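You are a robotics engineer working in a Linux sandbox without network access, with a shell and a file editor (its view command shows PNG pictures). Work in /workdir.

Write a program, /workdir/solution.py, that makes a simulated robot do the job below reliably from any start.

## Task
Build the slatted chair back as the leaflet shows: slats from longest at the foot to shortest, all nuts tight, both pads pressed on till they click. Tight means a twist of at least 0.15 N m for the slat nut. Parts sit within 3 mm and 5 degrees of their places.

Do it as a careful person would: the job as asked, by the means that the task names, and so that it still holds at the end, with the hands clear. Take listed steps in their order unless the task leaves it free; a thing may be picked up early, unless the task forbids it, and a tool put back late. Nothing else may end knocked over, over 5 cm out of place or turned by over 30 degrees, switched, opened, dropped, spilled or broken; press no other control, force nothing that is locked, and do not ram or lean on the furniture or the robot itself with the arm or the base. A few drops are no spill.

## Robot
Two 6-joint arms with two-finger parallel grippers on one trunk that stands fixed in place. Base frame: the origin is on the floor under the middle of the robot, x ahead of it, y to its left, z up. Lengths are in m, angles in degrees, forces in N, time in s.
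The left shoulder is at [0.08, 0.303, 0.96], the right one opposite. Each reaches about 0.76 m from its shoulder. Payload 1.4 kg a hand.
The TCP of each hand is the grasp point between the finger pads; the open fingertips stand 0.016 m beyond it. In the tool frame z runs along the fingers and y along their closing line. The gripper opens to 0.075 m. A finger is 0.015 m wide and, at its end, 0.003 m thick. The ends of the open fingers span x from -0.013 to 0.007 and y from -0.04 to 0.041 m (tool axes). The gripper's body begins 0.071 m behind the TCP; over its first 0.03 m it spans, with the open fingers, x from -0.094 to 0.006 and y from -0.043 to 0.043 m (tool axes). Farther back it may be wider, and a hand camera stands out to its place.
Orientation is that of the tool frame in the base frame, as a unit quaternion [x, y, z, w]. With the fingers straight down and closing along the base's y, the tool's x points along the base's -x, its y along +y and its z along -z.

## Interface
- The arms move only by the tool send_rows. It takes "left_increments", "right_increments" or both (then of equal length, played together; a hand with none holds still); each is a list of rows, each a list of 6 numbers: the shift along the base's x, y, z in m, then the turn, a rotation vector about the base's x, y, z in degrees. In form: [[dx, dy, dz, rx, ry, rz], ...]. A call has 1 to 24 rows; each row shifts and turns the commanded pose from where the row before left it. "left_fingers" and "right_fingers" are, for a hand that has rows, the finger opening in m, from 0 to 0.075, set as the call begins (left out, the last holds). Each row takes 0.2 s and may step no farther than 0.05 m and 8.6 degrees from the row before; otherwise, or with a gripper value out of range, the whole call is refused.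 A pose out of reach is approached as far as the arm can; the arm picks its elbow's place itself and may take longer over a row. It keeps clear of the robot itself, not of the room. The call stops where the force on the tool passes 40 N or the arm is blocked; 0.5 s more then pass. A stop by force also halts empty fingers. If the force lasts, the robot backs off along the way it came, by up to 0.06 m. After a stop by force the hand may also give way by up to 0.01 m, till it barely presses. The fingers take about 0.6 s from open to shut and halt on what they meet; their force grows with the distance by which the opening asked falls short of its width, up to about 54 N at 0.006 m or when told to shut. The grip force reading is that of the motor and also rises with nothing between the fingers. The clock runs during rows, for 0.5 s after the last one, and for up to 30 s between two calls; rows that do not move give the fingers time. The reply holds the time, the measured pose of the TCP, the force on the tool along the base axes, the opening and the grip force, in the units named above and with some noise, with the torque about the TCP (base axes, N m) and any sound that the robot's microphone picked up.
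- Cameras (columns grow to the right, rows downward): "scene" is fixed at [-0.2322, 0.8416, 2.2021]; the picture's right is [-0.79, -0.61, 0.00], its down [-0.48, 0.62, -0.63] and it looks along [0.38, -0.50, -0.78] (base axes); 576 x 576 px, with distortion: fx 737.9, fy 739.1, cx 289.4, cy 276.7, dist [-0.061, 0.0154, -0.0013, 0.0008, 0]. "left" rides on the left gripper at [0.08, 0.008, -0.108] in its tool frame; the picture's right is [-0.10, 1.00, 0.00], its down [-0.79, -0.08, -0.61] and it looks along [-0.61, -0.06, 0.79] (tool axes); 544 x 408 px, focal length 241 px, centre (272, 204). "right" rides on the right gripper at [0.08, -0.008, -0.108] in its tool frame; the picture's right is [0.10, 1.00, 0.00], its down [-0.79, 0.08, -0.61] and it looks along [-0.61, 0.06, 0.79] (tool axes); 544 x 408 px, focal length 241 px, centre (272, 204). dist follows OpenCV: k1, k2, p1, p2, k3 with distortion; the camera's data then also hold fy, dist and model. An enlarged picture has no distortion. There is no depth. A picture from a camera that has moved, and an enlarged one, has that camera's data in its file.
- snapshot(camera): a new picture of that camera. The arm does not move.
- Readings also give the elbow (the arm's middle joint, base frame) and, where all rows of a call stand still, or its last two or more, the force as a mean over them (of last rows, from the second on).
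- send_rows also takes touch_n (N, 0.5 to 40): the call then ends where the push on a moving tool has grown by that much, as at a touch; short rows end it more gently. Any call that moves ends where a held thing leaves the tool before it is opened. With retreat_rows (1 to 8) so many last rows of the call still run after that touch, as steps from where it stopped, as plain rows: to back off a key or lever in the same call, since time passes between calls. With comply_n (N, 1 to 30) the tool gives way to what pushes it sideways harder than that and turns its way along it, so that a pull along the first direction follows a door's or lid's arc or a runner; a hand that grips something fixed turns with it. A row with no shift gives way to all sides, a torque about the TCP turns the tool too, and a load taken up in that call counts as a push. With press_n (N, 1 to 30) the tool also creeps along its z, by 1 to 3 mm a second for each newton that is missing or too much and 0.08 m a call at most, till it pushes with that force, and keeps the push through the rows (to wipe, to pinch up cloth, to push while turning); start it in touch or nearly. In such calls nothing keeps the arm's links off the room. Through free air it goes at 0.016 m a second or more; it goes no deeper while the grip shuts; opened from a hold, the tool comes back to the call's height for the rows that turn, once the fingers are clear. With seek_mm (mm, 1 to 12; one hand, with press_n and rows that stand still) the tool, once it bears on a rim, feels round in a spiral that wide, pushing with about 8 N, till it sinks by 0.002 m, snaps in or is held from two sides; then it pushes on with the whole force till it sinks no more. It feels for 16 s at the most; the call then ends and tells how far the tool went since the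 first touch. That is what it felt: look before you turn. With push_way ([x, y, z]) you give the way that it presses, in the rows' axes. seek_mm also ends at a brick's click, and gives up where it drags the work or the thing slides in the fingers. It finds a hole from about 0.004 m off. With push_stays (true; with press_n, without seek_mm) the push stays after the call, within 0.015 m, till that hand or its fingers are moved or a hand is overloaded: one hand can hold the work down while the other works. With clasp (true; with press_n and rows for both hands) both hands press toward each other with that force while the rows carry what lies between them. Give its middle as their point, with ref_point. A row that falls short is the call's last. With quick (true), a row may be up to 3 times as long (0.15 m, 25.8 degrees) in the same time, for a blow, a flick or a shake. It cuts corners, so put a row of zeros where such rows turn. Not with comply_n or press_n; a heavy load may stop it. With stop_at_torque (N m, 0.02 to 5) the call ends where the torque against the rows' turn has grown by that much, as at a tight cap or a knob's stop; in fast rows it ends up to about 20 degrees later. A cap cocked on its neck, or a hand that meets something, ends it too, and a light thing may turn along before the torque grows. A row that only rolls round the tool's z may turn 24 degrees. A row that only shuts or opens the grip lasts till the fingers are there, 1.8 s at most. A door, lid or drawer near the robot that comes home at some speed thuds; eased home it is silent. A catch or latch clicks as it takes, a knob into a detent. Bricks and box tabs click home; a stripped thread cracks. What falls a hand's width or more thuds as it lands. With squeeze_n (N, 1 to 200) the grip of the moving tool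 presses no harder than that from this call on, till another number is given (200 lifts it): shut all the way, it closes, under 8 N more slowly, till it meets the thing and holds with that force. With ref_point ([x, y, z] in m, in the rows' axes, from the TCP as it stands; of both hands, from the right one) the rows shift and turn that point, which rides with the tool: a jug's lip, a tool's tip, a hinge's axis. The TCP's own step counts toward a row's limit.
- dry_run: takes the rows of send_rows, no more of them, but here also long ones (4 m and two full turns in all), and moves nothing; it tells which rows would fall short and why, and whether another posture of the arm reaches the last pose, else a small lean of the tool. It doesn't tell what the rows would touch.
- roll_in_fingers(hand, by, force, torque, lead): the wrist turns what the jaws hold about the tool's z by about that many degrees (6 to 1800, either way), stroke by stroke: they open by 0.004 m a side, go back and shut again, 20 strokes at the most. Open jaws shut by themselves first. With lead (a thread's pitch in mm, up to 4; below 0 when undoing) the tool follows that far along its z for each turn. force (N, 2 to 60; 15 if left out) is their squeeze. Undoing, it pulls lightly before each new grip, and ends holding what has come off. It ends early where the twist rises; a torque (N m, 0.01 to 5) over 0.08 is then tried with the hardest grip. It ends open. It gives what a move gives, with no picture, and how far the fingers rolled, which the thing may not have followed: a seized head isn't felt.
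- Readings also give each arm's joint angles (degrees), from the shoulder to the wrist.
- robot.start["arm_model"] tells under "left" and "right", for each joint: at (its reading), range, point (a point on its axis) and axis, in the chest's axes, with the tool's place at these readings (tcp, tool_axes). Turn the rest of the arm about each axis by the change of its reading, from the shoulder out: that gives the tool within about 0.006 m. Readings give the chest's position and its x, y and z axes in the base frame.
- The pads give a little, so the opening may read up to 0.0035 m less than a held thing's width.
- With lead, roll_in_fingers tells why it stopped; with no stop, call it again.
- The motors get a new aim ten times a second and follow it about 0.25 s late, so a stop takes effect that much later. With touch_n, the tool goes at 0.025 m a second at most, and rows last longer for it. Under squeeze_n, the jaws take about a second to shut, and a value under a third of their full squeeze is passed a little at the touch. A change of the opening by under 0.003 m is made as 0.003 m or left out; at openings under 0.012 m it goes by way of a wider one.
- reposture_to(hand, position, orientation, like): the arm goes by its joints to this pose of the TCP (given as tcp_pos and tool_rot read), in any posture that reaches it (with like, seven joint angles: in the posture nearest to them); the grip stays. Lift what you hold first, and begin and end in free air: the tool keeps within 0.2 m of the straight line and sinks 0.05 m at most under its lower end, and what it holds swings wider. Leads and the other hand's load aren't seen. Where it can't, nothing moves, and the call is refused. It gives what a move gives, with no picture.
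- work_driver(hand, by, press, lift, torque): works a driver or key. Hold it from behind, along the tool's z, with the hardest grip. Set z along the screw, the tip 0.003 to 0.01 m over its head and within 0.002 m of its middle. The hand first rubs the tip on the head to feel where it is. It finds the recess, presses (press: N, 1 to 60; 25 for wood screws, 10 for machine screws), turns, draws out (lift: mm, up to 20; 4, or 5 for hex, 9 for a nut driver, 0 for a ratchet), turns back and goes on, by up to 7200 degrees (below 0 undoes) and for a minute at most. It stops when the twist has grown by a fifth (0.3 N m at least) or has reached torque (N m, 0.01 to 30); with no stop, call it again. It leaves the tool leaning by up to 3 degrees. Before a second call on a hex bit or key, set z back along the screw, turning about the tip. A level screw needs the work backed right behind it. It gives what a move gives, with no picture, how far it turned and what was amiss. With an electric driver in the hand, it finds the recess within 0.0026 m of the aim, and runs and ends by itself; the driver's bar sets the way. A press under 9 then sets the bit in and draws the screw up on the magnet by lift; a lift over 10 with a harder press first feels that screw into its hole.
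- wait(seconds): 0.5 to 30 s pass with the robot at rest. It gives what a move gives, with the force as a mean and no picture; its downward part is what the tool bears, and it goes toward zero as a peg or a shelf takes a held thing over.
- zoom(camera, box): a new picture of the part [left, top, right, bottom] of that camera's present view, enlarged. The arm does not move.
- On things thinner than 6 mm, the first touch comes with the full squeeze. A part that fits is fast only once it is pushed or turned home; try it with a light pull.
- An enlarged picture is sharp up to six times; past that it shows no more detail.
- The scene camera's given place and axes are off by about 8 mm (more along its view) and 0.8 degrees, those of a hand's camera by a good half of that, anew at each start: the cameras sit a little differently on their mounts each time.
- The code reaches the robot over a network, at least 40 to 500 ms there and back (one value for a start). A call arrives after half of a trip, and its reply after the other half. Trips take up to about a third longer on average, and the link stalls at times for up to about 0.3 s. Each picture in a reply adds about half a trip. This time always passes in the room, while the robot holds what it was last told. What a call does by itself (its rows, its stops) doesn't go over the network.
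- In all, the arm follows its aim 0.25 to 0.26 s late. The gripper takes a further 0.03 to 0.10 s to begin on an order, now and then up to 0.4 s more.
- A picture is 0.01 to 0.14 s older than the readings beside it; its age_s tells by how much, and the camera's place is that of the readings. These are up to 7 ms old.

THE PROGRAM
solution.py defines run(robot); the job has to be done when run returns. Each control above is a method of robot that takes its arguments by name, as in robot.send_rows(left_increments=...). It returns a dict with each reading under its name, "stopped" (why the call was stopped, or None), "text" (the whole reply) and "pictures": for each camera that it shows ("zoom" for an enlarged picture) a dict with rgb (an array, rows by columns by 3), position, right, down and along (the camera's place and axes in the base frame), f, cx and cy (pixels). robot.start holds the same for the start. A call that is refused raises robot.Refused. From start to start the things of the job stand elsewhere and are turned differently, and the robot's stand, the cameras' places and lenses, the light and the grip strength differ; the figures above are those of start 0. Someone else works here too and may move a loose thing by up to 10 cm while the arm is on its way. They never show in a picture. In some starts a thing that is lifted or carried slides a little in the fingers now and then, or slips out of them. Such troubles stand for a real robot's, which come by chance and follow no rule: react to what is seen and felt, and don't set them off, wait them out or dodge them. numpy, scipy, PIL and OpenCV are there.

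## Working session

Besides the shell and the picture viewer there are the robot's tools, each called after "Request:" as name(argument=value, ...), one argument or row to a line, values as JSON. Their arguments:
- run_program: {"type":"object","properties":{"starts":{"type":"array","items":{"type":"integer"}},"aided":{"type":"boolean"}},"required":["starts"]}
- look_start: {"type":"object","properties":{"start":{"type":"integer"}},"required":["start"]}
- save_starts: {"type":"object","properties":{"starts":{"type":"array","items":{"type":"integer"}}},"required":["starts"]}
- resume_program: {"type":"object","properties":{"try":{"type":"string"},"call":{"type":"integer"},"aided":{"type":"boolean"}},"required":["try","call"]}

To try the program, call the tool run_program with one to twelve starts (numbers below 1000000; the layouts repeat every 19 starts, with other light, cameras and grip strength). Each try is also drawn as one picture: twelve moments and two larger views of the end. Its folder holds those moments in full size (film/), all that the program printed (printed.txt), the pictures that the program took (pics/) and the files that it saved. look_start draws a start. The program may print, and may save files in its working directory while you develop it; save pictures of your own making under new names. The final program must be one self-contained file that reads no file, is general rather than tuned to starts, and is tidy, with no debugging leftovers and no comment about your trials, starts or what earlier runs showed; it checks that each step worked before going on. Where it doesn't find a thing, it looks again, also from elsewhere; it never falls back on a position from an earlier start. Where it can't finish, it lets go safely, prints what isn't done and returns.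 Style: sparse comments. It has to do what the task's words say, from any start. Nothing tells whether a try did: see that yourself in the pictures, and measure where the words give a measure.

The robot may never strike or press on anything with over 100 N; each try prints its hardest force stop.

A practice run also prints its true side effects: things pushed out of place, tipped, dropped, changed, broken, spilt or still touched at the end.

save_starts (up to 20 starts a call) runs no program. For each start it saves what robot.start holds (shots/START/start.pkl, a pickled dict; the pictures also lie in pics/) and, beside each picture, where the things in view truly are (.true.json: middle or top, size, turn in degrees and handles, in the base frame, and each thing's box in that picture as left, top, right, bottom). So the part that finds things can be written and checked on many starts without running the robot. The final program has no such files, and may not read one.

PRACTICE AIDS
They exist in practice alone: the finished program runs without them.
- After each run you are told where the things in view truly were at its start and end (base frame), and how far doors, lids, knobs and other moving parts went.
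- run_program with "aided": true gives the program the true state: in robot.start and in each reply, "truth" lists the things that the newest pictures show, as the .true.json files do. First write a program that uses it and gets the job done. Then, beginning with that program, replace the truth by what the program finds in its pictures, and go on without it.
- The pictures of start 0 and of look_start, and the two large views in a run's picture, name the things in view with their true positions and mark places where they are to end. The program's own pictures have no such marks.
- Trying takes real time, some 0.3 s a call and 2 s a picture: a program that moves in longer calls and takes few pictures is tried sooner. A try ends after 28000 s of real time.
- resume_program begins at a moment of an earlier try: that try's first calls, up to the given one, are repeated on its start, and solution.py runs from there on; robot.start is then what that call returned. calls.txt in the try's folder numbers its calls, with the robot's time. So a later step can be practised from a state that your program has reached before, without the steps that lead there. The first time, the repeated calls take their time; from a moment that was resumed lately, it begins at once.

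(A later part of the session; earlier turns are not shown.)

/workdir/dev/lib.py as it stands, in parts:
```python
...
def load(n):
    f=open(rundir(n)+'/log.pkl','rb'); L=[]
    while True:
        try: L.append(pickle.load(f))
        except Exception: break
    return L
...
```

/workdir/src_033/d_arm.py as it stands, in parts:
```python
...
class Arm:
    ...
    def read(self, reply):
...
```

```bash
cd /workdir; cat dev/drv.py | head -120; cat dev/e19.py; cat dev/tr.sh; ls runs | tail -15
```

```text
import functools as _ft, traceback as _tb
np.set_printoptions(precision=2,suppress=True,linewidth=200)
_UN=np.repeat([MM,DEG],3)
_STATE=None
def _plain(x):
    if isinstance(x,np.ndarray): return ('np',x.tolist())
    if isinstance(x,Kind): return ('kind',x.name)
    if isinstance(x,Step): return ('step',x.name)
    if isinstance(x,dict): return ('dict',[(_plain(k),_plain(v)) for k,v in x.items()])
    if isinstance(x,(list,set)): return (type(x).__name__,[_plain(v) for v in x])
    if isinstance(x,np.generic): return x.item()
    return x
def _back(x,job):
    if not isinstance(x,tuple): return x
    t,v=x
    if t=='np': return np.array(v)
    if t=='kind': return next(k for k in [BUFFER,NUT,PAD,SPINE,*SLATS] if k.name==v)
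    if t=='step': return next(s for s in job.steps if s.name==v)
    if t=='dict': return {_back(a,job):_back(b,job) for a,b in v}
    return (list if t=='list' else set)(_back(a,job) for a in v)
def _checkpoint(job,name):
    r=job.link.robot
    st=dict(name=name,n=r.n+(_STATE['n'] if _STATE else 0),model=job._model,job={k:_plain(v) for k,v in vars(job).items() if k not in('link','arms','left','right','steps','_model','random')},
        arms=[{k:_plain(v) for k,v in vars(a).items() if k not in('link','chain')} for a in job.arms])
    open('checkpoints.txt','a').write(repr(st)+'\n')
def _make(robot):
    if _STATE: robot.start={**robot.start,**_STATE['model']}
    job=Job(robot); job._model={k:robot.start[k] for k in('arm_model','chest position')}
    if _STATE:
        for k,v in _STATE['job'].items(): setattr(job,k.replace('dropped','last_seen'),_back(v,job))
        for a,d in zip(job.arms,_STATE['arms']):
            for k,v in d.items(): setattr(a,k,_back(v,job))
    _G['job']=job
    return job
_G={}
def _log(*a):
    r=_G['job'].link
    open('trace.txt','a').write(f"{r.robot.n:4d} {r.reply.get('time',0):6.1f} "+' '.join(str(x) for x in a)+'\n')
def _wrap(cls,name,after=None,before=None):
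    fn=getattr(cls,name)
    @_ft.wraps(fn)
    def w(self,*a,**k):
        if before: before(self,*a,**k)
        try: out=fn(self,*a,**k)
        except Trouble as t:
            if not getattr(t,'told',0): _log('TROUBLE in',name,':',t); t.told=1
            raise
        if after: after(self,out,*a,**k)
        return out
    setattr(cls,name,w)
def _p(T): return f"{T[:3,3]/MM} yaw {heading(T):.1f} slope {slope(T):.1f}"
def _true(j,step,word):
    T=j.link.reply.get('truth',[]); p=j.seat(step)[:2,3]+[.02,0]
    return [(t['centre'][2],t['yaw']) for t in T if (word in t['name'] and norm(t['centre'][:2]-p)<.035) or 'spine' in t['name']]
def _hooks():
    def b(j,step): _log('=====',step.name); _checkpoint(j,step.name)
    _wrap(Job,'mount',before=b)
    _wrap(Job,'pull_spine',before=lambda j:_checkpoint(j,'pull'),after=lambda j,o:_log('pulled',_p(j.spine)))
    _wrap(Job,'calibrate',after=lambda j,o:_log('calibrated',_p(j.spine),[gap(a.eye,a.mount)/_UN for a in j.arms]))
    _wrap(Job,'plan',after=lambda j,o,step,T,v:_log('plan',_p(T),'cost %.1f'%o[0],o[1] and (o[1].name,'tool yaw %.0f tilt %.0f lean %.0f'%(heading(o[2]@turn(y=180)),-np.arcsin(o[2][2,0])/DEG,np.arcsin(o[2][2,1])/DEG))))
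    _wrap(Job,'grasp',after=lambda j,o,arm,kind,tool,w:_log('grasp',arm.name,'miss',gap(arm.tool(),tool)/_UN,'width',arm.width))
    def g0(j,arm,views): _G['g']=arm.grip
    _wrap(Job,'see_grip',before=g0,after=lambda j,o,arm,views:_log('grip change',gap(arm.grip,_G['g'])/_UN,'score %.2f'%_G['best']))
    def s0(j,*a,**k): _G['s']=j.spine
    _wrap(Job,'see_spine',before=s0,after=lambda j,o,*a,**k:_log('spine change',gap(j.spine,_G['s'])/_UN,'score %.2f n %d'%(_G['fit'].score,_G['fit'].count)))
    def l0(a,T,g,*r): _G.update(T=T,lg=g,n0=a.link.robot.n); _log('land from',gap(a.tool()@g,T)/_UN)
    _wrap(Arm,'land',before=l0,after=lambda a,o,T,g,*r:_log('landed   ',gap(a.tool()@g,T)/_UN,'pulses',a.link.robot.n-_G['n0']-1,a.force))
    def sg(j,o,arm,step): _log('sight: part at',gap(arm.tool()@arm.grip,shift(z=step.travel)@j.seat(step))[:5]/_UN[:5])
    _wrap(Job,'sight',after=sg)
    def go(j,o,arm,*poses,**k):
        if k.get('free') is False and not k.get('quick'): _log('pushed: miss',gap(arm.tool(),poses[-1])/_UN,'force',arm.force)
    _wrap(Job,'go',after=go)
    _wrap(Job,'relay',before=lambda j,arm,step,rest:_log('relay',arm.name,_p(rest)))
    _wrap(Job,'put_down',before=lambda j,arm:_log('put down',arm.name,'slope %.0f'%slope(righted(arm.grip)@arm.grip)),after=lambda j,o,arm:_log('   at',j.last_seen/MM))
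    _wrap(Job,'insert',before=lambda j,arm,step:(_log('insert',arm.name),_checkpoint(j,'insert '+step.name)))
    _wrap(Job,'sits',after=lambda j,o,step,*a:_log('sits',o,gap(j.spine@j.fitted[step],j.seat(step))/_UN))
    _wrap(Job,'look_over',after=lambda j,o,arm,pts,*a,**k:_log('look',arm.name,pts.mean(0)[:2]/MM,'from',_p(arm.tool()@turn(y=180))))
    def tw(j,o,arm,step,start,angles,**k): _log('twist',arm.name,o,'by %.0f'%((heading(start@inv(arm.tool()))+20)%360-20),'w %.1f'%arm.width,'from',(start-j.at_nut(step,0))[:3,3]/MM,'T',arm.torque,arm.force,_true(j,step,'nut'))
    _wrap(Job,'twist',after=tw)
    _wrap(Job,'tighten',before=lambda j,step:_checkpoint(j,'tighten '+step.name)); _wrap(Job,'click',before=lambda j,step:_checkpoint(j,'click '+step.name))
    _wrap(Arm,'press',after=lambda a,o,n,**k:_log('pressed',a.name,a.force,'clicks',a.link.clicks,'deep %.0f'%((a.tool()-a.tool(a.aim))[2,3]/MM)))
    _wrap(Job,'recover',before=lambda j:(_log('recover'),_checkpoint(j,'recover')))
    def ask(l,r,name,**k):
        t=[x[:110] for x in r['text'].split('\n') if x.startswith(('heard','stopped')) or 'out of reach' in x]
        if t: _log('   !',t)
    _wrap(Link,'ask',after=ask)
    for n in('pick','fetch','search_spine'): _wrap(Job,n)
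    global fit,recognise
    f0,r0=fit,recognise
    def fit(*a,**k):
        f=_G['fit']=f0(*a,**k)
        _G['best']=max(f.score,_G.get('best',0) if _G.get('views') is a[0] and _G.get('shape') is a[1] else 0); _G['views'],_G['shape']=a[:2]
        return f
    def recognise(views,kind,T,*a,**k):
        f=r0(views,kind,T,*a,**k)
        _log('recognise',kind.name,f'{f.score:.2f} n {f.count} {_p(f.T)} moved {gap(f.T,T)/_UN}' if f else f"none at {_p(T)} best {_G['best']:.2f}")
        return f
_hooks()
def _guard(fn):
    def run(robot):
        job=_make(robot if hasattr(type(robot),'reply') else Rec(robot))
        try: fn(job)
        except Exception as e:
            _log(_tb.format_exc()); print('FAILED',repr(e))
    return run
@_guard
def run(job):
    if job.origin is None: job.attempt(job.calibrate)
    if not _STATE or _STATE['name']=='pull': job.attempt(job.pull_spine)
    for step in job.steps:
        if step not in job.done: job.attempt(job.mount,step)
    for arm in job.arms: job.park(arm)
#!/bin/bash
# tr.sh run_start [extra pattern to hide]
f=$(ls -d /workdir/runs/$(printf %03d ${1%_*})_start${1#*_})/trace.txt
grep -v "grip change\|spine change\|^  \+File\|^    \+[a-z~^]\|land from\|^$${2:+\|$2}" $f | cut -c1-150
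032_start15
032_start18
032_start2
033_start10
033_start11
033_start13
033_start15
033_start16
033_start17
033_start18
033_start2
033_start3
033_start4
033_start5
033_start9
```

```bash
cd /workdir; cat dev/rec.py | head -60; sed -n 1,60p dev/lib.py; for s in 4 10 18; do tail -1 runs/033_start$s/trace.txt | cut -c1-80; ls runs/033_start$s/pics | wc -l; done
```

```text
import pickle as _pickle
class Rec:
    """development recorder: logs every call"""
    def __init__(s, robot):
        s._r=robot; s.start=robot.start; s.Refused=robot.Refused; s.n=0; s.last=robot.start
        s._f=open('log.pkl','wb'); s._dump('start',{},robot.start)
    def _dump(s,name,k,r):
        r={**r,'pictures':{c:{a:b for a,b in p.items() if a!='rgb'} for c,p in (r.get('pictures') or {}).items()}}
        _pickle.dump((name,k,r),s._f); s._f.flush()
    def __getattr__(s,name):
        fn=getattr(s._r,name)
        def call(**k):
            r=fn(**k); s.n+=1; s.last=r; s._dump(name,k,r)
            return r
        return call
"""offline helpers on the current src"""
import sys,glob,pickle,os,time
sys.path.insert(0,'/workdir/dev')
for _f in sorted(glob.glob('/workdir/src/*.py')): exec(compile(open(_f).read(),_f,'exec'))
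np.set_printoptions(precision=2,suppress=True,linewidth=190)
UN=np.repeat([MM,DEG],3)
def rundir(n):
    if isinstance(n,str) and '_' in n:
        a,b=n.split('_'); return f'/workdir/runs/{int(a):03d}_start{b}'
    return sorted(glob.glob(f'/workdir/runs/{int(n):03d}_*'))[0]
def load(n):
    f=open(rundir(n)+'/log.pkl','rb'); L=[]
    while True:
        try: L.append(pickle.load(f))
        except Exception: break
    return L
def withrgb(n,i,r):
    out={}
    for c,p in (r.get('pictures') or {}).items():
        out[c]=p if 'rgb' in p else {**p,'rgb':cv2.imread(f'{rundir(n)}/pics/{i:03d}_{c}.png')[...,::-1]}
    return {**r,'pictures':out}
def draw(view,items,others=(),scale=1,mask=True):
    im=view.rgb.copy()
    if mask: im[view.mask>0]=im[view.mask>0]*.6+[0,0,60]
    im=cv2.resize(im.astype(np.uint8),None,fx=scale,fy=scale,interpolation=cv2.INTER_CUBIC)
    for k,(sh,T) in enumerate(items):
        i,uv,n,_=view.edges(sh,T,others)
        for p in ((uv+.5)*scale-.5).round().astype(int): im[p[1],p[0]:p[0]+2]=[(255,0,0),(255,255,0),(0,255,0)][k%3]
    return im
def save(ims,cols=2,name='/workdir/tmp/a.png'):
    h=max(i.shape[0] for i in ims);w=max(i.shape[1] for i in ims)
    M=np.zeros((h*((len(ims)+cols-1)//cols),w*cols,3),np.uint8)
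    for k,i in enumerate(ims): M[k//cols*h:k//cols*h+i.shape[0],k%cols*w:k%cols*w+i.shape[1]]=i
    cv2.imwrite(name,M[...,::-1])
class End(BaseException): pass
class Replay:
    """plays a logged run back to the program"""
    class Refused(Exception): pass
    def __init__(s,n,upto=10**9):
        s.L=load(n); s.n=0; s.upto=upto; d=rundir(n)+'/pics/'
        files=sorted((f for f in os.listdir(d) if f.endswith('.png') and not f.startswith('000_')),key=lambda f:int(f.split('_')[0]))
        calls=[i for i,(name,k,r) in enumerate(s.L) if i and r.get('pictures')]
        s.files={i:d+f for i,f in zip(calls,files[len(files)-len(calls):])}
        s.start=s.last=s.L[0][2]
    def reply(s,i):
        r=s.L[i][2]
        if i in s.files: r={**r,'pictures':{c:{**p,'rgb':cv2.imread(s.files[i])[...,::-1]} for c,p in r['pictures'].items()}}
        return r
    def __getattr__(s,name):
        def call(**k):
            if s.n+1>=min(len(s.L),s.upto+1): raise End('log ends')
            if s.L[s.n+1][0]!=name: raise End(f'call {s.n+1}: logged {s.L[s.n+1][0]}, asked {name}')
            s.n+=1; s.last=s.reply(s.n); return s.last
        return call
def collect(run,names,upto=10**9):
    """replays a run with its own program; returns (call, method, job state, args) snapshots taken after the named Job methods"""
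    import copy
    r=Replay(run,upto); G={}; src=open(rundir(run)+'/solution.py').read(); cwd=os.getcwd(); os.chdir('/workdir/tmp'); open('trace.txt','w'); out=[]
    exec(compile(src,'program.py','exec'),G)
    def hook(name):
1018 1838.9 pressed left [-0.34  2.16 22.24] clicks 1 deep 37
616
1141 2516.0 pressed left [-0.95  1.28 19.24] clicks 1 deep 35
656
1377 2392.5 pressed left [ 0.13  2.08 22.3 ] clicks 1 deep 37
670
```

```bash
cd /workdir; cat > dev/t_torque.py <<'E'
from lib import *
rows=[]
for s in (2,4,5,9,10,11,13,15,16,17,18):
    L=load(f'33_{s}'); out=[]
    for i,(name,k,r) in enumerate(L):
        if name=='send_rows' and 'stop_at_torque' in k:
            h='left' if 'left_increments' in k else 'right'
            R=Rotation.from_quat(r[h+'_tool_rot']).as_matrix(); T=np.array(r[h+'_torque'])
            if not r['stopped']: out.append((T[2],-T@R[:,2],*T[:2],np.degrees(np.arccos(-R[2,2]))))
    out=np.array(out); rows.append(out)
    print(s,len(out),'z',np.percentile(out[:,0],[5,25,50,75,95]),'axis',np.percentile(out[:,1],[5,25,50,75,95]),'xy sd',out[:,2:4].std(0),'tilt',out[:,4].mean().round(1))
L=load('33_10')
for i,(name,k,r) in enumerate(L):
    if name=='send_rows' and 'stop_at_torque' in k and r['stopped']: print(r['text'][:900]); break
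E
cd dev && python3 t_torque.py | cut -c1-220 | head -40
```

```text
2 78 z [0.01 0.04 0.05 0.08 0.2 ] axis [0.01 0.03 0.05 0.07 0.19] xy sd [0.11 0.19] tilt 2.8
4 77 z [0.01 0.03 0.04 0.06 0.08] axis [0.01 0.03 0.04 0.06 0.08] xy sd [0.1  0.15] tilt 1.6
5 78 z [0.01 0.03 0.04 0.06 0.09] axis [0.01 0.03 0.04 0.05 0.08] xy sd [0.09 0.15] tilt 2.5
9 78 z [0.   0.02 0.04 0.06 0.11] axis [0.   0.02 0.03 0.06 0.11] xy sd [0.12 0.11] tilt 3.0
10 70 z [0.02 0.03 0.04 0.06 0.16] axis [0.02 0.03 0.05 0.06 0.15] xy sd [0.08 0.15] tilt 3.3
11 72 z [0.01 0.04 0.05 0.06 0.1 ] axis [0.01 0.03 0.05 0.06 0.09] xy sd [0.09 0.15] tilt 5.1
13 76 z [0.01 0.03 0.04 0.05 0.08] axis [0.01 0.03 0.04 0.05 0.08] xy sd [0.1  0.14] tilt 2.3
15 68 z [0.   0.03 0.04 0.05 0.08] axis [0.   0.03 0.04 0.06 0.08] xy sd [0.11 0.17] tilt 1.7
16 77 z [0.01 0.03 0.05 0.06 0.14] axis [0.01 0.03 0.05 0.06 0.14] xy sd [0.08 0.14] tilt 2.4
17 75 z [0.01 0.03 0.04 0.06 0.08] axis [0.01 0.03 0.04 0.06 0.08] xy sd [0.08 0.17] tilt 2.1
18 74 z [0.01 0.03 0.04 0.06 0.11] axis [0.   0.03 0.04 0.06 0.1 ] xy sd [0.1  0.11] tilt 2.2
time: 1129.5
left_tcp_pos: [0.2361, 0.5836, 0.8749]
left_tool_rot: [-0.434, 0.901, 0.004, 0.006]
left_ft_force: [0.8, 0.0, -0.6]
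left_torque: [0.01, -0.02, 0.03]
left_gripper_width: 0.0492
left_gripper_force: 0.0
left_joint angles: [-57.4, 25.9, 0.0, 96.7, 56.5, 90.0, -6.0]
left_elbow: [0.1329, 0.4141, 1.1969]
right_tcp_pos: [0.3505, -0.018, 0.7972]
right_tool_rot: [0.22, 0.975, 0.025, 0.014]
right_ft_force: [-1.6, 0.0, -2.5]
right_torque: [-0.32, 0.25, -0.06]
right_gripper_width: 0.0237
right_gripper_force: 32.6
right_joint angles: [38.3, 39.9, 0.0, 93.5, 43.4, 89.4, 63.7]
right_elbow: [0.208, -0.1831, 1.1629]
right joints allow a turn about the tool's z of: [50.0, -190.0]
chest position: [0.0002, -0.0001, 0.9599]
chest axes: [[1.0, 0.0, -0.0001], [0.0, 1.0, -0.0001], [0.0001, 0.0001, 1.0]]
stopped in row 12 (right hand): the torque grew by the amount asked; the commanded pose is now th
```

```bash
cd /workdir; cat src/b_shapes.py | sed -n 95,225p
```

```text
        return seen


class Group:
    """Several shapes, each with its pose, seen as one."""

    def __init__(self, members):
        self.members = members
        self.P = np.vstack([move(T, shape.P) for shape, T in members])
        self.D = np.vstack([shape.D @ T[:3, :3].T for shape, T in members])
        self.owner = np.concatenate([np.full(len(shape.P), k) for k, (shape, _) in enumerate(members)])

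    def visible(self, eye):
        seen = np.concatenate([shape.visible(move(inv(T), eye)) for shape, T in self.members])
        for k, (shape, T) in enumerate(self.members):
            i = np.where(seen & (self.owner != k))[0]
            seen[i] = ~shape.hides(move(inv(T), eye), move(inv(T), self.P[i]), .5)
        return seen


POSTS = -88.5 + 80 * np.arange(4)
BAR_TOP, POST_TOP, STUD_TOP, FOOT_TOP = 16, 35.2, 49.3, 10
BUFFER_HEIGHT, SLAT_HEIGHT, KEY_FOOT, KEY_TOP, KEY_AT = 12, 6.6, 18.3, 28, 75


def spine_shape():
    s = Shape(2)
    s.loft([ring(309.8, 56.3, 20, z, (26.6, 0), 7) for z in (0, BAR_TOP)], [s.NONE, s.CREASE], False, 4)
    s.loft([ring(56, 100.3, 10, z, (-153.5, 0)) for z in (0, FOOT_TOP)], [s.NONE, s.CREASE], False, 4)
    for y in (-33, 0, 33):
        s.hole(circle(4.35, FOOT_TOP, (-158.5, y), 10))
    for x in POSTS:
        s.loft([ring(19.8, 13.8, 2, BAR_TOP, (x, 0), 3), ring(19.8, 13.8, 2, POST_TOP - 1, (x, 0), 3),
                ring(17.8, 11.8, 1, POST_TOP, (x, 0), 3)], [s.CORNER, s.CREASE, s.CREASE])
        s.loft([circle(r, z, (x, 0), 12) for r, z in ((2.73, POST_TOP), (2.73, STUD_TOP - 1), (1.83, STUD_TOP))],
               [s.NONE, s.OUTLINE, s.CREASE])
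    inside = [(x, 20, BAR_TOP) for x in POSTS + [40, 40, 40, 22]] + [(x, 41, FOOT_TOP) for x in (-172, -136)] + [(174, 6, BAR_TOP)]
    outside = [(x, 42, 8) for x in POSTS + 40] + [(194, 8, 8), (-194, 30, 5), (-153, 63, 5), (-113, 44, 5)]
    return s.finish(*([np.vstack([points, np.array(points) * [1, -1, 1]])] for points in (inside, outside)))


def buffer_shape():
    s = Shape(1.5)
    s.loft([ring(36 - 2 * inset, 32 - 2 * inset, 5 - inset, z) for inset, z in ((.5, 0), (0, .5), (0, 11.5), (.5, 12))],
           [s.OUTLINE, s.OUTLINE, s.CREASE, s.CREASE])
    s.hole(ring(21.4, 15.4, 1, 11.5, n=2), ring(21.4, 15.4, 1, .5, n=2))
    return s.finish([ring(29, 24, 6, 12, n=3)], [ring(54, 50, 16, 6, n=3)])


def nut_shape():
    s = Shape(1.5)
    s.loft([circle(r, z, n=48, lobes=.63) for r, z in ((12.03, 4.1), (12.58, 4.7), (12.58, 13.45), (12.03, 14))],
           [s.CREASE] * 4, False, solid=False)
    s.loft([circle(13.2, z, n=16)[1::2] for z in (4.7, 13.45)], [s.NONE, s.NONE], solid=False)
    s.loft([circle(r, z) for r, z in ((7.5, 0), (8, .5), (8, 4.1))], [s.OUTLINE, s.CREASE, s.CORNER])
    s.solid(np.vstack([circle(12, z) for z in (4.3, 13.4)]))
    s.hole(circle(3.93, 14, n=14))
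    s.hole(circle(3.44, 13.4, n=14))
    return s.finish([circle(8.5, 11.5, n=12)], [circle(22, 9, n=12)], circle(8, 1.3))


def pad_shape():
    s = Shape(2.5)
    rings = [ring(70, 47.9, 15.2, 0), ring(74, 52.5, 17.3, 13.6)]
    for a in np.radians([0, 25, 50, 70, 90]):
        inset = 9.8 * (1 - np.cos(a))
        rings.append(ring(74 - 2 * inset, 52.5 - 2 * inset, 17.3 - .8 * inset, 18.5 + 10.5 * np.sin(a)))
    s.loft(rings, [s.OUTLINE, s.CREASE] + [s.OUTLINE] * 5)
    return s.finish([np.vstack([ring(58, 38, 14, 26, n=3), circle(5, 29, n=6)])], [ring(100, 78, 30, 14, n=3)])


def bow(x):
    """How far a slat has risen at x from its middle."""
    return 15.3 * (np.maximum(np.abs(x) - 31, 0) / 100) ** 2


def slat_shape(length, keys):
    s, end = Shape(4), length / 2 - 12.8
    quarter = np.array([(x, 20) for x in np.linspace(0, end, 9)[:-1]]
                       + [(end + 12.8 * np.sin(a), 7.2 + 12.8 * np.cos(a)) for a in np.linspace(0, np.pi / 2, 5)])
    half = np.vstack([quarter, quarter[:0:-1] * [1, -1]])
    rim = np.vstack([half, -half])[::-1]
    rim = np.c_[rim, bow(rim[:, 0])]
    for a, b in zip(rim, np.roll(rim, -1, 0)):
        x = (a[0] + b[0]) / 2
        out, top = unit(np.cross(b - a, UP)), unit(np.array([bow(x - .5) - bow(x + .5), 0, 1]))
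        s.edge(a + SLAT_HEIGHT * UP, b + SLAT_HEIGHT * UP, top, out, s.CREASE, -2)
        s.edge(a, b, out, -top, s.OUTLINE, -2)
    for low, high in itertools.pairwise(np.array([-1, -.55, -.2, .2, .55, 1]) * length / 2):
        s.solid(np.array([(x, y, bow(x) + z) for x in (low, high) for y in (-20, 20) for z in (0, SLAT_HEIGHT)]))
    s.step = 1.5
    s.hole(ring(15, 20.9, 1, SLAT_HEIGHT, n=2), ring(15, 20.9, 1, 0, n=2))
    for x in keys:
        s.loft([ring(39.2, 31.7, 2, z, (x, 0), 2) for z in (5, KEY_FOOT)], [s.NONE, s.CREASE], False)
        s.loft([ring(23.8, 10, 1.5, KEY_FOOT, (x, 0), 2), ring(23.8, 10, 1.5, KEY_TOP - 1.5, (x, 0), 2),
                ring(20.8, 7, 1, KEY_TOP, (x, 0), 2)], [s.CORNER, s.CREASE, s.CREASE])

    def across(x, z):
        return [(x, y, bow(x) + z) for y in (-6, 0, 6)]
    body = [(x, y, bow(x) + SLAT_HEIGHT) for x in (-110, -45, -20, 20, 45, 110) for y in (-14, 14) if abs(x) < end]
    return s.finish([body] + [across(way * (length / 2 - 6), SLAT_HEIGHT) for way in (-1, 1)],
                    [circle(3, SLAT_HEIGHT, n=4)] + [across(way * (length / 2 + 7), 3) for way in (-1, 1)])


def finger_pieces(width):
    """The convex pieces of both fingers in the tool frame, each as two rings."""
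    sections = ((-71, -60, 11, 3, 31), (-45, -50, 11, 3, 17.9), (-14.4, -29.2, 8.1, 0, 6.9), (16, -6, 6.1, 0, 2.74))
    pieces = []
    for side in (-1, 1):
        rings = [np.array([(x, side * (width / 2 + y), z) for x, y in ((x0, y0), (x1, y0), (x1, y1), (x0, y1))])[::side]
                 for z, x0, x1, y0, y1 in sections]
        pieces += itertools.pairwise(rings)
    return pieces


def hand_points(width):
    """Points on the fingers, the body and the camera's case, in the tool frame."""
    rings = [a + t * (b - a) for a, b in finger_pieces(width) for t in np.linspace(0, 1, 9)]
    rings += [(r + np.roll(r, 1, 0)) / 2 for r in rings]
    hull = [(x, y, -71) for x in range(-94, 7, 10) for y in range(-44, 45, 11)]
    case = [(x, y, -92) for x in range(60, 101, 10) for y in range(-30, 31, 10)]
    return np.vstack(rings + [hull, case]) * MM


def fingers_shape(width):
    s = Shape(1.5)
    for k, rings in enumerate(finger_pieces(width)):
        s.loft(rings, [s.NONE, s.OUTLINE if k % 3 == 2 else s.NONE])
    return s.finish()
```

```bash
cd /workdir; dev/tr.sh 33_13 | awk '/===== nut 4/{f=1} f' | grep -n "twist\|!" | awk 'NR<8 || (NR>16 && NR<60)' | cut -c1-150
```

```text
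18: 857 1602.0 twist right True by 229 w 24.9 from [-0.69  0.63 -0.47] T 0.07 [ 1.1  1.  -0.2] [(0.764, -90.0), (0.789, 85.0)]
20: 870 1629.2 twist right True by 230 w 24.8 from [ 0.96 -0.43  0.02] T 0.05 [0.9 0.6 0.8] [(0.764, -90.0), (0.788, -144.0)]
22: 878 1650.8 twist right True by 230 w 24.2 from [-0.06  0.9  -0.18] T 0.02 [1.  1.  0.5] [(0.764, -90.0), (0.787, -15.0)]
23: 884 1664.1    ! ['stopped in row 15 (right hand): the torque grew by the amount asked; the commanded pose is now the measured on']
24: 884 1669.1 twist right False by 203 w 23.5 from [-1.07  1.18 -1.07] T -0.03 [-0.5  2.1 -2.2] [(0.765, -90.0), (0.787, 140.0)]
25: 885 1670.5 twist right True by 0 w 23.4 from [-0.51  0.02 -1.62] T 0.06 [ 1.3   0.32 -2.33] [(0.764, -90.0), (0.787, 140.0)]
26: 886 1672.1 twist right True by 3 w 23.4 from [-0.51  0.02 -1.62] T 0.05 [ 0.76 -0.57 -1.26] [(0.764, -90.0), (0.787, 137.0)]
39: 938 1802.8 twist right True by 3 w 0.0 from [ 8.87 -9.26 -0.37] T 0.04 [1.68 0.14 0.85] [(0.764, -91.0), (0.783, -45.0)]
40: 939 1804.3 twist right True by 5 w 0.0 from [ 8.87 -9.26 -0.37] T 0.0 [ 2.43  0.39 -0.32] [(0.764, -91.0), (0.783, -45.0)]
41: 940 1805.8 twist right True by 9 w 0.0 from [ 8.87 -9.26 -0.37] T 0.02 [ 2.8   0.35 -0.66] [(0.764, -91.0), (0.783, -45.0)]
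42: 941 1807.1 twist right True by 12 w 0.0 from [ 8.87 -9.26 -0.37] T 0.0 [ 2.61  0.71 -0.81] [(0.764, -91.0), (0.783, -45.0)]
43: 951 1825.6    ! ['stopped in row 11 (right hand): the held thing left the tool; the commanded pose is now the measured one']
44: 951 1828.8 twist right False by 69 w 4.7 from [ 0.53  0.25 -0.55] T -0.01 [-1.1  2.5  0.1] [(0.764, -91.0), (0.783, -45.0)]
45: 952 1830.3 twist right True by 3 w 0.0 from [ 2.9  15.48  0.3 ] T 0.05 [-2.42 -1.18  0.18] [(0.764, -91.0), (0.783, -45.0)]
46: 953 1831.8 twist right True by 5 w 0.0 from [ 2.9  15.48  0.3 ] T 0.0 [-2.28 -0.99  0.47] [(0.764, -91.0), (0.783, -45.0)]
47: 954 1833.3 twist right True by 9 w 0.0 from [ 2.9  15.48  0.3 ] T 0.03 [-1.96 -0.89  0.43] [(0.764, -91.0), (0.783, -45.0)]
48: 955 1834.8 twist right True by 12 w 0.0 from [ 2.9  15.48  0.3 ] T 0.01 [-1.78 -0.63  0.6 ] [(0.764, -91.0), (0.783, -45.0)]
49: 964 1848.9    ! ['stopped in row 15 (right hand): the held thing left the tool; the commanded pose is now the measured one']
50: 964 1852.3 twist right False by 92 w 0.0 from [-0.35  1.   -0.41] T 0.02 [ 0.2  1.3 -0.5] [(0.764, -91.0), (0.783, -45.0)]
51: 965 1853.8 twist right True by 3 w 0.0 from [10.08 11.08  0.82] T 0.02 [-2.   -0.86  0.38] [(0.764, -91.0), (0.783, -45.0)]
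52: 966 1855.3 twist right True by 6 w 0.0 from [10.08 11.08  0.82] T 0.05 [ 1.9   1.61 -0.93] [(0.764, -91.0), (0.783, -45.0)]
53: 967 1856.8 twist right True by 9 w 0.0 from [10.08 11.08  0.82] T 0.04 [-0.37  1.01  1.79] [(0.764, -91.0), (0.783, -45.0)]
54: 968 1858.3 twist right True by 11 w 0.0 from [10.08 11.08  0.82] T 0.01 [-2.16 -0.72  0.28] [(0.764, -91.0), (0.783, -45.0)]
55: 977 1873.8    ! ['stopped in row 13 (right hand): the held thing left the tool; the commanded pose is now the measured one']
56: 977 1877.4 twist right False by 85 w 0.0 from [-0.06  0.85 -0.35] T 0.02 [-1.4  1.2  0.3] [(0.764, -92.0), (0.783, -45.0)]
57: 978 1879.0 twist right True by 3 w 0.0 from [ 9.45 11.51  1.58] T 0.02 [-1.45 -1.02  0.28] [(0.764, -92.0), (0.783, -45.0)]
58: 979 1880.4 twist right True by 5 w 0.0 from [ 9.45 11.51  1.58] T -0.01 [-1.98 -0.42  0.03] [(0.764, -92.0), (0.783, -45.0)]
59: 980 1881.7 twist right True by 9 w 0.0 from [ 9.45 11.51  1.58] T 0.04 [-2.46 -0.1   0.71] [(0.764, -92.0), (0.783, -45.0)]
60: 981 1883.0 twist right True by 11 w 0.0 from [ 9.45 11.51  1.58] T 0.01 [-2.07 -0.86  0.65] [(0.764, -92.0), (0.783, -45.0)]
61: 990 1898.2    ! ['stopped in row 13 (right hand): the held thing left the tool; the commanded pose is now the measured one']
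62: 990 1901.7 twist right False by 83 w 0.0 from [ 0.2   0.99 -0.48] T 0.01 [-0.2  1.4  0.3] [(0.764, -92.0), (0.783, -46.0)]
63: 991 1903.2 twist right True by 3 w 0.0 from [ 9.57 12.94  1.07] T 0.01 [-2.1  -0.54  0.17] [(0.764, -92.0), (0.783, -46.0)]
64: 992 1904.5 twist right True by 6 w 0.0 from [ 9.57 12.94  1.07] T 0.05 [-2.41 -0.7   0.61] [(0.764, -92.0), (0.783, -46.0)]
65: 993 1905.8 twist right True by 9 w 0.0 from [ 9.57 12.94  1.07] T 0.0 [-1.55 -0.43  0.1 ] [(0.764, -92.0), (0.783, -46.0)]
66: 994 1907.1 twist right True by 12 w 0.0 from [ 9.57 12.94  1.07] T 0.04 [-1.42  0.04  0.04] [(0.764, -92.0), (0.783, -46.0)]
67:1003 1922.2    ! ['stopped in row 14 (right hand): the held thing left the tool; the commanded pose is now the measured one']
68:1003 1925.9 twist right False by 83 w 0.0 from [-0.11  0.76  0.6 ] T 0.0 [-0.9  0.8 -0.3] [(0.764, -92.0), (0.783, -46.0)]
69:1004 1927.4 twist right True by 2 w 0.0 from [ 8.72 13.15  2.5 ] T 0.06 [-1.47 -0.5  -0.17] [(0.764, -92.0), (0.783, -46.0)]
70:1005 1928.7 twist right True by 6 w 0.0 from [ 8.72 13.15  2.5 ] T 0.02 [-2.16 -0.54  0.05] [(0.764, -92.0), (0.783, -46.0)]
71:1006 1930.0 twist right True by 8 w 0.0 from [ 8.72 13.15  2.5 ] T -0.01 [-2.11 -0.72  0.35] [(0.764, -92.0), (0.783, -46.0)]
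72:1007 1931.3 twist right True by 12 w 0.0 from [ 8.72 13.15  2.5 ] T 0.02 [-1.99 -0.95  0.48] [(0.764, -92.0), (0.783, -46.0)]
73:1016 1946.2    ! ['stopped in row 14 (right hand): the held thing left the tool; the commanded pose is now the measured one']
74:1016 1949.8 twist right False by 88 w 0.0 from [ 0.05  0.74 -1.69] T 0.06 [ 0.4  1.6 -0.4] [(0.764, -92.0), (0.783, -46.0)]
75:1017 1951.3 twist right True by 3 w 0.0 from [ 9.45 11.46  0.23] T 0.02 [-2.26 -0.8  -0.11] [(0.764, -92.0), (0.783, -46.0)]
76:1018 1952.7 twist right True by 5 w 0.0 from [ 9.45 11.46  0.23] T 0.01 [-2.04 -0.8   0.22] [(0.764, -92.0), (0.783, -46.0)]
77:1019 1954.0 twist right True by 9 w 0.0 from [ 9.45 11.46  0.23] T -0.03 [-1.66 -1.    0.45] [(0.764, -92.0), (0.783, -46.0)]
78:1020 1955.5 twist right True by 12 w 0.0 from [ 9.45 11.46  0.23] T 0.02 [-0.32  0.27  0.98] [(0.764, -92.0), (0.783, -46.0)]
79:1029 1970.6    ! ['stopped in row 13 (right hand): the held thing left the tool; the commanded pose is now the measured one']
80:1029 1974.0 twist right False by 83 w 0.0 from [ 0.46  0.07 -0.56] T 0.03 [-0.6  0.9  0.2] [(0.764, -93.0), (0.783, -47.0)]
81:1030 1975.5 twist right True by 2 w 0.0 from [ 8.52 12.06  1.47] T 0.02 [-1.8  -0.39  0.24] [(0.764, -93.0), (0.783, -47.0)]
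```

```bash
cd /workdir; cat > /tmp/ed1.py <<'E'
exec(open('/workdir/dev/ed.py').read())
import inspect
print(open('/workdir/dev/ed.py').read())
E
python3 /tmp/ed1.py; dev/tr.sh 33_3 | awk '/===== short slat/{f=1} f' | head -50
```

```text
def sub(f,a,b,n=1):
    f='/workdir/'+f; s=open(f).read(); assert s.count(a)==n,(f,a,s.count(a)); open(f,'w').write(s.replace(a,b))
def between(f,a,b,new):
    f='/workdir/'+f; s=open(f).read(); assert s.count(a)==1,(f,a,s.count(a)); i=s.index(a); j=s.index(b,i) if b else len(s); open(f,'w').write(s[:i]+new+s[j:])

 351  606.1 ===== short slat
 353  611.7 look left [464.54 261.89] from [300.96 268.04 969.44] yaw 0.2 slope 20.8
 355  618.1 look left [480.11 228.21] from [478.18 222.92 913.92] yaw -89.4 slope 0.3
 356  618.1 recognise short slat 0.82 n 436 [462.05 237.1  764.52] yaw 0.4 slope 0.5 moved [-0.95 -0.9   1.01  0.52  0.17  0.37]
 356  618.1 plan [462.05 237.1  764.52] yaw 0.4 slope 0.5 cost 7.8 ('left', 'tool yaw 0 tilt 0 lean 1')
 359  624.7 recognise short slat 0.83 n 296 [464.16 237.94 764.44] yaw 0.2 slope 0.4 moved [ 2.11  0.84 -0.08 -0.53  0.21 -0.14]
 359  624.7 plan [464.16 237.94 764.44] yaw 0.2 slope 0.4 cost 7.7 ('left', 'tool yaw 0 tilt 0 lean -0')
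 362  630.8 grasp left miss [ 1.78 -0.52  0.31  0.19 -0.09  0.05] width 39.199999999999996
 365  632.9 relay left [-161.    0.   10.] yaw 90.0 slope 0.0
 368  636.8 sight: part at [ -0.18 313.08  29.77  -0.09   0.57]
 370  641.6 pushed: miss [-0.36  0.78  2.54  0.09  0.13  0.15] force [0.64 1.02 3.54]
 372  645.7 plan [332.65  95.06 754.77] yaw 0.1 slope 0.7 cost 1.4 ('right', 'tool yaw 0 tilt 0 lean 0')
 377  657.8 recognise short slat 0.85 n 252 [332.84  95.41 752.09] yaw -0.0 slope 0.1 moved [ 0.19  0.35 -2.67 -0.16 -0.58 -0.1 ]
 377  657.8 plan [332.84  95.41 752.09] yaw -0.0 slope 0.1 cost inf None
 377  657.8 TROUBLE in pick : there is no way to take the short slat
 377  657.8 recover
 379  661.3 ===== short slat
 383  672.4 look left [464.54 261.89] from [299.34 268.62 964.37] yaw 0.4 slope 20.6
 385  679.0 look left [394.54 201.89] from [ 254.15  254.43 1015.37] yaw -89.6 slope 0.7
 387  684.9 look left [564.54 201.89] from [ 364.14  215.71 1011.35] yaw -0.8 slope 19.4
 389  691.3 look left [347.62 118.27] from [342.95 204.18 962.67] yaw -90.0 slope 19.4
 391  696.0 look left [341.18  66.65] from [277.7  127.15 963.42] yaw -44.8 slope 19.9
 394  704.2 look left [394.54 381.89] from [ 361.86  256.25 1011.07] yaw 90.9 slope 21.5
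 396  710.5 look left [564.54 381.89] from [ 364.02  361.56 1012.83] yaw 0.1 slope 19.9
 398  716.3 look left [394.54  21.89] from [ 319.43  179.41 1010.91] yaw -89.5 slope 19.9
 400  722.6 look left [564.54  21.89] from [ 371.8    99.12 1010.26] yaw 1.4 slope 20.9
 404  736.6 look right [ 394.54 -158.11] from [ 293.84 -208.16 1012.77] yaw 89.5 slope 7.4
 406  743.2 look right [ 564.54 -158.11] from [ 362.26 -223.24 1013.73] yaw -0.8 slope 21.4
 408  747.6 look right [ 394.54 -338.11] from [ 263.29 -346.36  913.52] yaw -1.6 slope 21.6
 410  751.8 look right [ 564.54 -338.11] from [ 362.15 -339.94 1011.01] yaw -0.4 slope 19.7
 412  757.6 look right [ 394.54 -518.11] from [ 274.39 -367.6  1013.75] yaw -91.1 slope 22.0
 414  762.2 look right [ 564.54 -518.11] from [ 439.84 -379.95 1008.94] yaw -91.8 slope 21.5
 414  762.2 TROUBLE in pick : no short slat is to be seen within reach
 414  762.2 recover
 416  766.3 ===== short slat
 418  770.6 look left [464.54 261.89] from [297.79 267.93 964.33] yaw 0.1 slope 20.4
 420  776.9 look left [325. 103.] from [319.82  88.9  912.07] yaw -89.9 slope 0.2
 421  776.9 recognise short slat 0.81 n 352 [330.43  94.37 753.7 ] yaw 0.0 slope 0.9 moved [-0.63 -4.9  -3.82  0.82  0.42  0.02]
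 421  776.9 plan [330.43  94.37 753.7 ] yaw 0.0 slope 0.9 cost inf None
 423  782.2 look left [394.54 201.89] from [ 275.68  240.56 1015.45] yaw -90.4 slope 8.6
 424  782.2 recognise short slat 0.79 n 340 [330.01  94.42 753.41] yaw 0.2 slope 0.8 moved [ 1.03 -4.85 -4.11  0.79  0.29  0.22]
 424  782.2 plan [330.01  94.42 753.41] yaw 0.2 slope 0.8 cost inf None
 426  788.8 look left [564.54 201.89] from [ 365.47  216.93 1011.74] yaw -0.3 slope 19.8
 428  795.6 look left [394.54 381.89] from [ 363.01  258.99 1010.48] yaw 91.4 slope 21.5
 430  802.1 look left [564.54 381.89] from [ 364.53  362.77 1010.17] yaw 0.3 slope 19.5
 432  808.0 look left [394.54  21.89] from [ 320.27  178.98 1011.03] yaw -89.7 slope 19.7
 433  808.0 recognise short slat 0.79 n 425 [329.72  95.16 755.35] yaw 0.2 slope 0.9 moved [ 1.93 -8.84 -8.17  0.92  0.21 -2.83]
 433  808.0 plan [329.72  95.16 755.35] yaw 0.2 slope 0.9 cost 2.0 ('right', 'tool yaw 0 tilt 0 lean 1')
 438  822.9 recognise short slat 0.86 n 257 [333.68  94.52 752.42] yaw -0.4 slope 0.2 moved [ 3.96 -0.64 -2.92 -0.94  0.02 -0.62]
 438  822.9 plan [333.68  94.52 752.42] yaw -0.4 slope 0.2 cost inf None
```

```bash
cd /workdir; dev/tr.sh 33_2 | awk '/===== pad 1/{f=1} f' | head -60
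```

```text
1420 2497.0 ===== pad 1
1422 2503.1 look right [ 463.31 -266.4 ] from [ 296.33 -271.32 1014.48] yaw -0.1 slope 20.6
1423 2503.1 recognise pad 0.76 n 156 [ 635.22 -198.16  738.57] yaw -66.8 slope 36.5 moved [ 31.22   1.84 -12.6   34.37 -19.77 -78.86]
1423 2503.1 plan [ 635.22 -198.16  738.57] yaw -66.8 slope 36.5 cost 13.8 ('right', 'tool yaw -70 tilt 26 lean 18')
1426 2516.2 recognise pad none at [ 635.22 -198.16  738.57] yaw -66.8 slope 36.5 best 0.48
1427 2516.2 recognise pad 0.80 n 243 [ 606.41 -205.31  753.28] yaw 115.8 slope 1.1 moved [-3.59  2.69  2.11 -1.01 -0.37 10.76]
1428 2516.2 recognise pad 0.76 n 141 [ 591.82 -348.61  748.01] yaw 88.4 slope 7.3 moved [  5.82 -28.61  -3.16  -7.26   0.61  -1.61]
1428 2516.2 plan [ 606.41 -205.31  753.28] yaw 115.8 slope 1.1 cost 6.1 ('right', 'tool yaw -66 tilt 27 lean 6')
1431 2526.2 recognise pad 0.80 n 250 [ 606.55 -204.89  753.01] yaw 115.6 slope 1.1 moved [ 0.13  0.42 -0.27 -0.05 -0.06 -0.17]
1431 2526.2 plan [ 606.55 -204.89  753.01] yaw 115.6 slope 1.1 cost 6.0 ('right', 'tool yaw -66 tilt 27 lean 6')
1434 2532.6 landed    [ 3.11  0.9   1.27 -0.05 -0.19  0.17] pulses 0 [-3.27 -1.08  0.68]
1435 2534.4 grasp right miss [ 2.94  0.84  1.07 -0.07 -0.14  0.17] width 51.3
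1438 2536.5 insert right
1442 2543.1 TROUBLE in see_spine : the spine is not where it was
1442 2543.1 recover
1446 2554.0    ! ["left hand out of reach, approached as far as the arm can: row 9 (row 9: the arm would meet the robot's body; s"]
1446 2556.5 TROUBLE in go : the left arm was stopped on its way
1449 2561.2 look left [316.73  45.02] from [237.03 112.8  992.12] yaw 0.7 slope 12.5
1449 2561.2 ===== pad 1
1451 2561.2 insert right
1456 2574.7 TROUBLE in see_spine : the spine is not where it was
1456 2574.7 recover
1461 2590.4 look left [318.63  44.91] from [243.32  99.55 910.39] yaw 1.4 slope 20.9
1461 2590.4 ===== pad 1
1463 2590.4 insert right
1468 2602.9 TROUBLE in see_spine : the spine is not where it was
1468 2602.9 recover
1473 2618.1 look left [318.21  45.49] from [240.89 103.41 910.78] yaw 1.7 slope 20.9
1473 2618.1 ===== pad 1
1475 2618.1 insert right
1480 2630.4 TROUBLE in see_spine : the spine is not where it was
1480 2630.4 recover
1485 2645.5 look left [317.29  45.31] from [241.05 103.32 913.42] yaw 1.3 slope 20.9
1485 2645.5 ===== pad 1
1487 2645.5 insert right
1492 2657.8 TROUBLE in see_spine : the spine is not where it was
1492 2657.8 recover
1497 2672.8 look left [317.69  45.23] from [240.48 101.06 911.37] yaw 1.5 slope 20.9
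1497 2672.8 ===== pad 1
1499 2672.8 insert right
1504 2685.1 TROUBLE in see_spine : the spine is not where it was
1504 2685.1 recover
1509 2700.2 look left [317.69  45.57] from [241.38 102.01 914.18] yaw 1.4 slope 20.9
1509 2700.2 ===== pad 1
1511 2700.2 insert right
1516 2712.5 TROUBLE in see_spine : the spine is not where it was
1516 2712.5 Traceback (most recent call last):
<run_path>.Trouble: it went wrong too often
```

```bash
cd /workdir; dev/tr.sh 33_16 | awk '/===== pad 1/{f=1} f' | head -70
```

```text
1248 2409.6 ===== pad 1
1250 2416.0 look right [ 448.64 -254.39] from [ 288.36 -264.4  1018.29] yaw 0.3 slope 20.6
1251 2416.0 recognise pad none at [ 584.   -198.    756.47] yaw 75.0 slope 0.0 best 0.65
1252 2416.0 recognise pad 0.75 n 182 [ 599.11 -320.1   767.19] yaw -93.6 slope 78.7 moved [  17.11   -2.1    10.72  104.4   -30.67 -132.14]
1252 2416.0 plan [ 599.11 -320.1   767.19] yaw -93.6 slope 78.7 cost inf None
1253 2416.0 recognise pad none at [328.    46.   756.47] yaw 0.0 slope 0.0 best 0.67
1254 2416.0 recognise pad none at [274.   -40.   756.47] yaw 0.0 slope 0.0 best 0.59
1255 2416.0 recognise pad none at [ 624.   -324.    756.47] yaw 0.0 slope 0.0 best 0.63
1257 2434.8 look right [ 584. -198.] from [ 542.1  -203.77  914.59] yaw 0.3 slope 19.8
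1258 2434.8 recognise pad 0.79 n 220 [ 590.04 -198.11  759.76] yaw 90.8 slope 20.8 moved [  2.04  -0.11   3.29   0.88 -20.8    0.82]
1258 2434.8 plan [ 590.04 -198.11  759.76] yaw 90.8 slope 20.8 cost 9.6 ('right', 'tool yaw -89 tilt 0 lean 6')
1261 2448.1 recognise pad 0.81 n 240 [ 589.1  -198.31  761.28] yaw 90.2 slope 0.1 moved [-0.94 -0.2   1.52 -0.83 20.8  -0.59]
1261 2448.1 plan [ 589.1  -198.31  761.28] yaw 90.2 slope 0.1 cost 7.8 ('right', 'tool yaw -90 tilt 0 lean 6')
1265 2457.3 landed    [ 0.37 -0.01  2.63 -0.54 -0.04  0.28] pulses 1 [0.76 0.1  0.32]
1266 2459.0 grasp right miss [ 0.38 -0.12  2.42 -0.54 -0.04  0.27] width 51.3
1269 2461.1 relay right [ 31.5 -43.   35.6] yaw -0.0 slope 2.2
1273 2470.3 sight: part at [-117.83 -120.7     3.75   -2.38    0.55]
1275 2475.3 pushed: miss [-1.13 -0.96  1.94 -0.02 -0.05  0.13] force [-0.9  -0.44  1.8 ]
1277 2478.9 plan [284.05  34.61 786.47] yaw -89.3 slope 2.9 cost 0.4 ('left', 'tool yaw -89 tilt 0 lean -3')
1283 2494.6 recognise pad 0.80 n 228 [283.32  31.62 787.4 ] yaw -91.2 slope 1.0 moved [-0.73 -2.99  0.93  0.14 -1.87 -1.93]
1283 2494.6 plan [283.32  31.62 787.4 ] yaw -91.2 slope 1.0 cost 7.1 ('left', 'tool yaw -91 tilt 0 lean -1')
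1287 2503.0 landed    [ 1.39  1.15  3.26 -1.59 -0.44  0.53] pulses 1 [ 0.18 -0.62  0.64]
1288 2505.1 grasp left miss [ 1.38  1.24  3.16 -1.58 -0.44  0.54] width 51.1
1291 2507.2 put down left slope 7
1293 2513.6 look left [350. 320.] from [258.8  339.76 921.4 ] yaw 1.7 slope 21.3
1295 2517.3 look left [350. 500.] from [237.15 506.27 972.42] yaw 1.8 slope 21.6
1298 2527.7 pushed: miss [15.62 -2.79 20.37 -3.28 -3.05  0.42] force [0.58 2.59 8.13]
1300 2531.6    at [456.44 196.37]
1302 2536.9 look left [456.44 196.37] from [ 298.82  217.61 1018.36] yaw 0.7 slope 20.6
1303 2536.9 recognise pad 0.81 n 186 [449.39 265.24 763.78] yaw 82.8 slope 23.5 moved [ -0.61   3.24   7.31  14.77 -18.32   7.74]
1303 2536.9 plan [449.39 265.24 763.78] yaw 82.8 slope 23.5 cost 2.3 ('left', 'tool yaw -99 tilt -8 lean 15')
1306 2544.2 recognise pad 0.70 n 246 [450.65 264.91 757.17] yaw 90.2 slope 12.2 moved [ 1.25 -0.33 -6.6  -5.13 13.63  8.67]
1306 2544.2 plan [450.65 264.91 757.17] yaw 90.2 slope 12.2 cost 0.9 ('left', 'tool yaw -90 tilt -8 lean 2')
1309 2551.2 grasp left miss [-0.71  0.68 -1.   -0.11 -0.47 -0.09] width 50.8
1312 2553.6 insert left
1315 2559.6 sight: part at [ 3.04  8.86 11.63 -6.06 -2.54]
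1318 2565.8 pushed: miss [ 0.99 -0.74  5.65  0.01 -0.58 -0.08] force [0.03 0.5  4.06]
1320 2565.8 sight: part at [ 0.48 -0.74 11.72 -1.77 -2.36]
1331 2580.4 landed    [ 0.85 -0.74 11.35  0.13 -1.03  0.04] pulses 10 [-1.65  0.7   8.04]
1332 2583.3 pushed: miss [ 0.58 -0.63 18.59  0.16 -1.02 -0.31] force [-0.93  0.3  10.75]
1334 2583.3 sight: part at [ 0.35 -1.22 11.57  2.98  1.51]
1334 2583.3 TROUBLE in insert : the pad does not go on
1334 2583.3 recover
1336 2586.5 ===== pad 1
1338 2586.5 insert left
1341 2589.3 sight: part at [-1.2  -0.43 13.23  5.03  1.04]
1344 2595.3 pushed: miss [ 0.71  0.28  6.1   0.11 -0.12 -0.04] force [ 0.18 -0.25  5.01]
1346 2595.3 sight: part at [ 0.71  0.27 11.46 -4.26 -1.52]
1357 2610.3 landed    [ 0.8  -0.38 11.45 -0.11  0.2   0.22] pulses 10 [-2.1   1.41  7.54]
1358 2613.2 pushed: miss [ 0.54 -0.5  18.61 -0.27 -0.2   0.12] force [ 0.77 -0.31 14.04]
1360 2613.2 sight: part at [ 0.39  0.01 11.21 -5.06 -1.6 ]
1360 2613.2 TROUBLE in insert : the pad does not go on
1360 2613.2 recover
1362 2616.3 ===== pad 1
1364 2616.3 insert left
1367 2619.3 sight: part at [-1.55  0.39 13.93  5.49  1.01]
1370 2625.4 pushed: miss [-1.25  0.38  6.43  0.22 -0.04 -0.12] force [-0.57  0.    3.72]
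1372 2625.4 sight: part at [-1.37  0.53 11.52 -5.45 -1.26]
1383 2640.6 landed    [-0.77  0.4  11.27  0.29 -0.08  0.34] pulses 10 [-2.18  0.81  7.56]
1384 2643.5 pushed: miss [-0.58 -0.   18.7   0.16 -0.14  0.1 ] force [-1.06 -0.31 11.97]
1386 2643.5 sight: part at [-0.96  0.29 11.25  6.31  1.43]
1386 2643.5 TROUBLE in insert : the pad does not go on
1386 2643.5 recover
1388 2646.7 ===== pad 1
1390 2646.7 insert left
1393 2649.5 sight: part at [-0.65  0.28 15.32  6.39  1.94]
1396 2655.8 pushed: miss [ 1.85 -0.8   6.66 -0.13 -0.36 -0.24] force [ 0.63 -0.13  5.05]
1398 2655.8 sight: part at [ 1.98 -0.5  12.15 -5.07 -2.3 ]
1409 2670.7 landed    [ 2.52 -0.52 11.91 -0.43  0.17  0.22] pulses 10 [-1.84  1.15  7.51]
1410 2673.6 pushed: miss [ 1.44 -0.84 19.31 -0.6  -0.21  0.18] force [ 0.92 -0.51 14.37]
```

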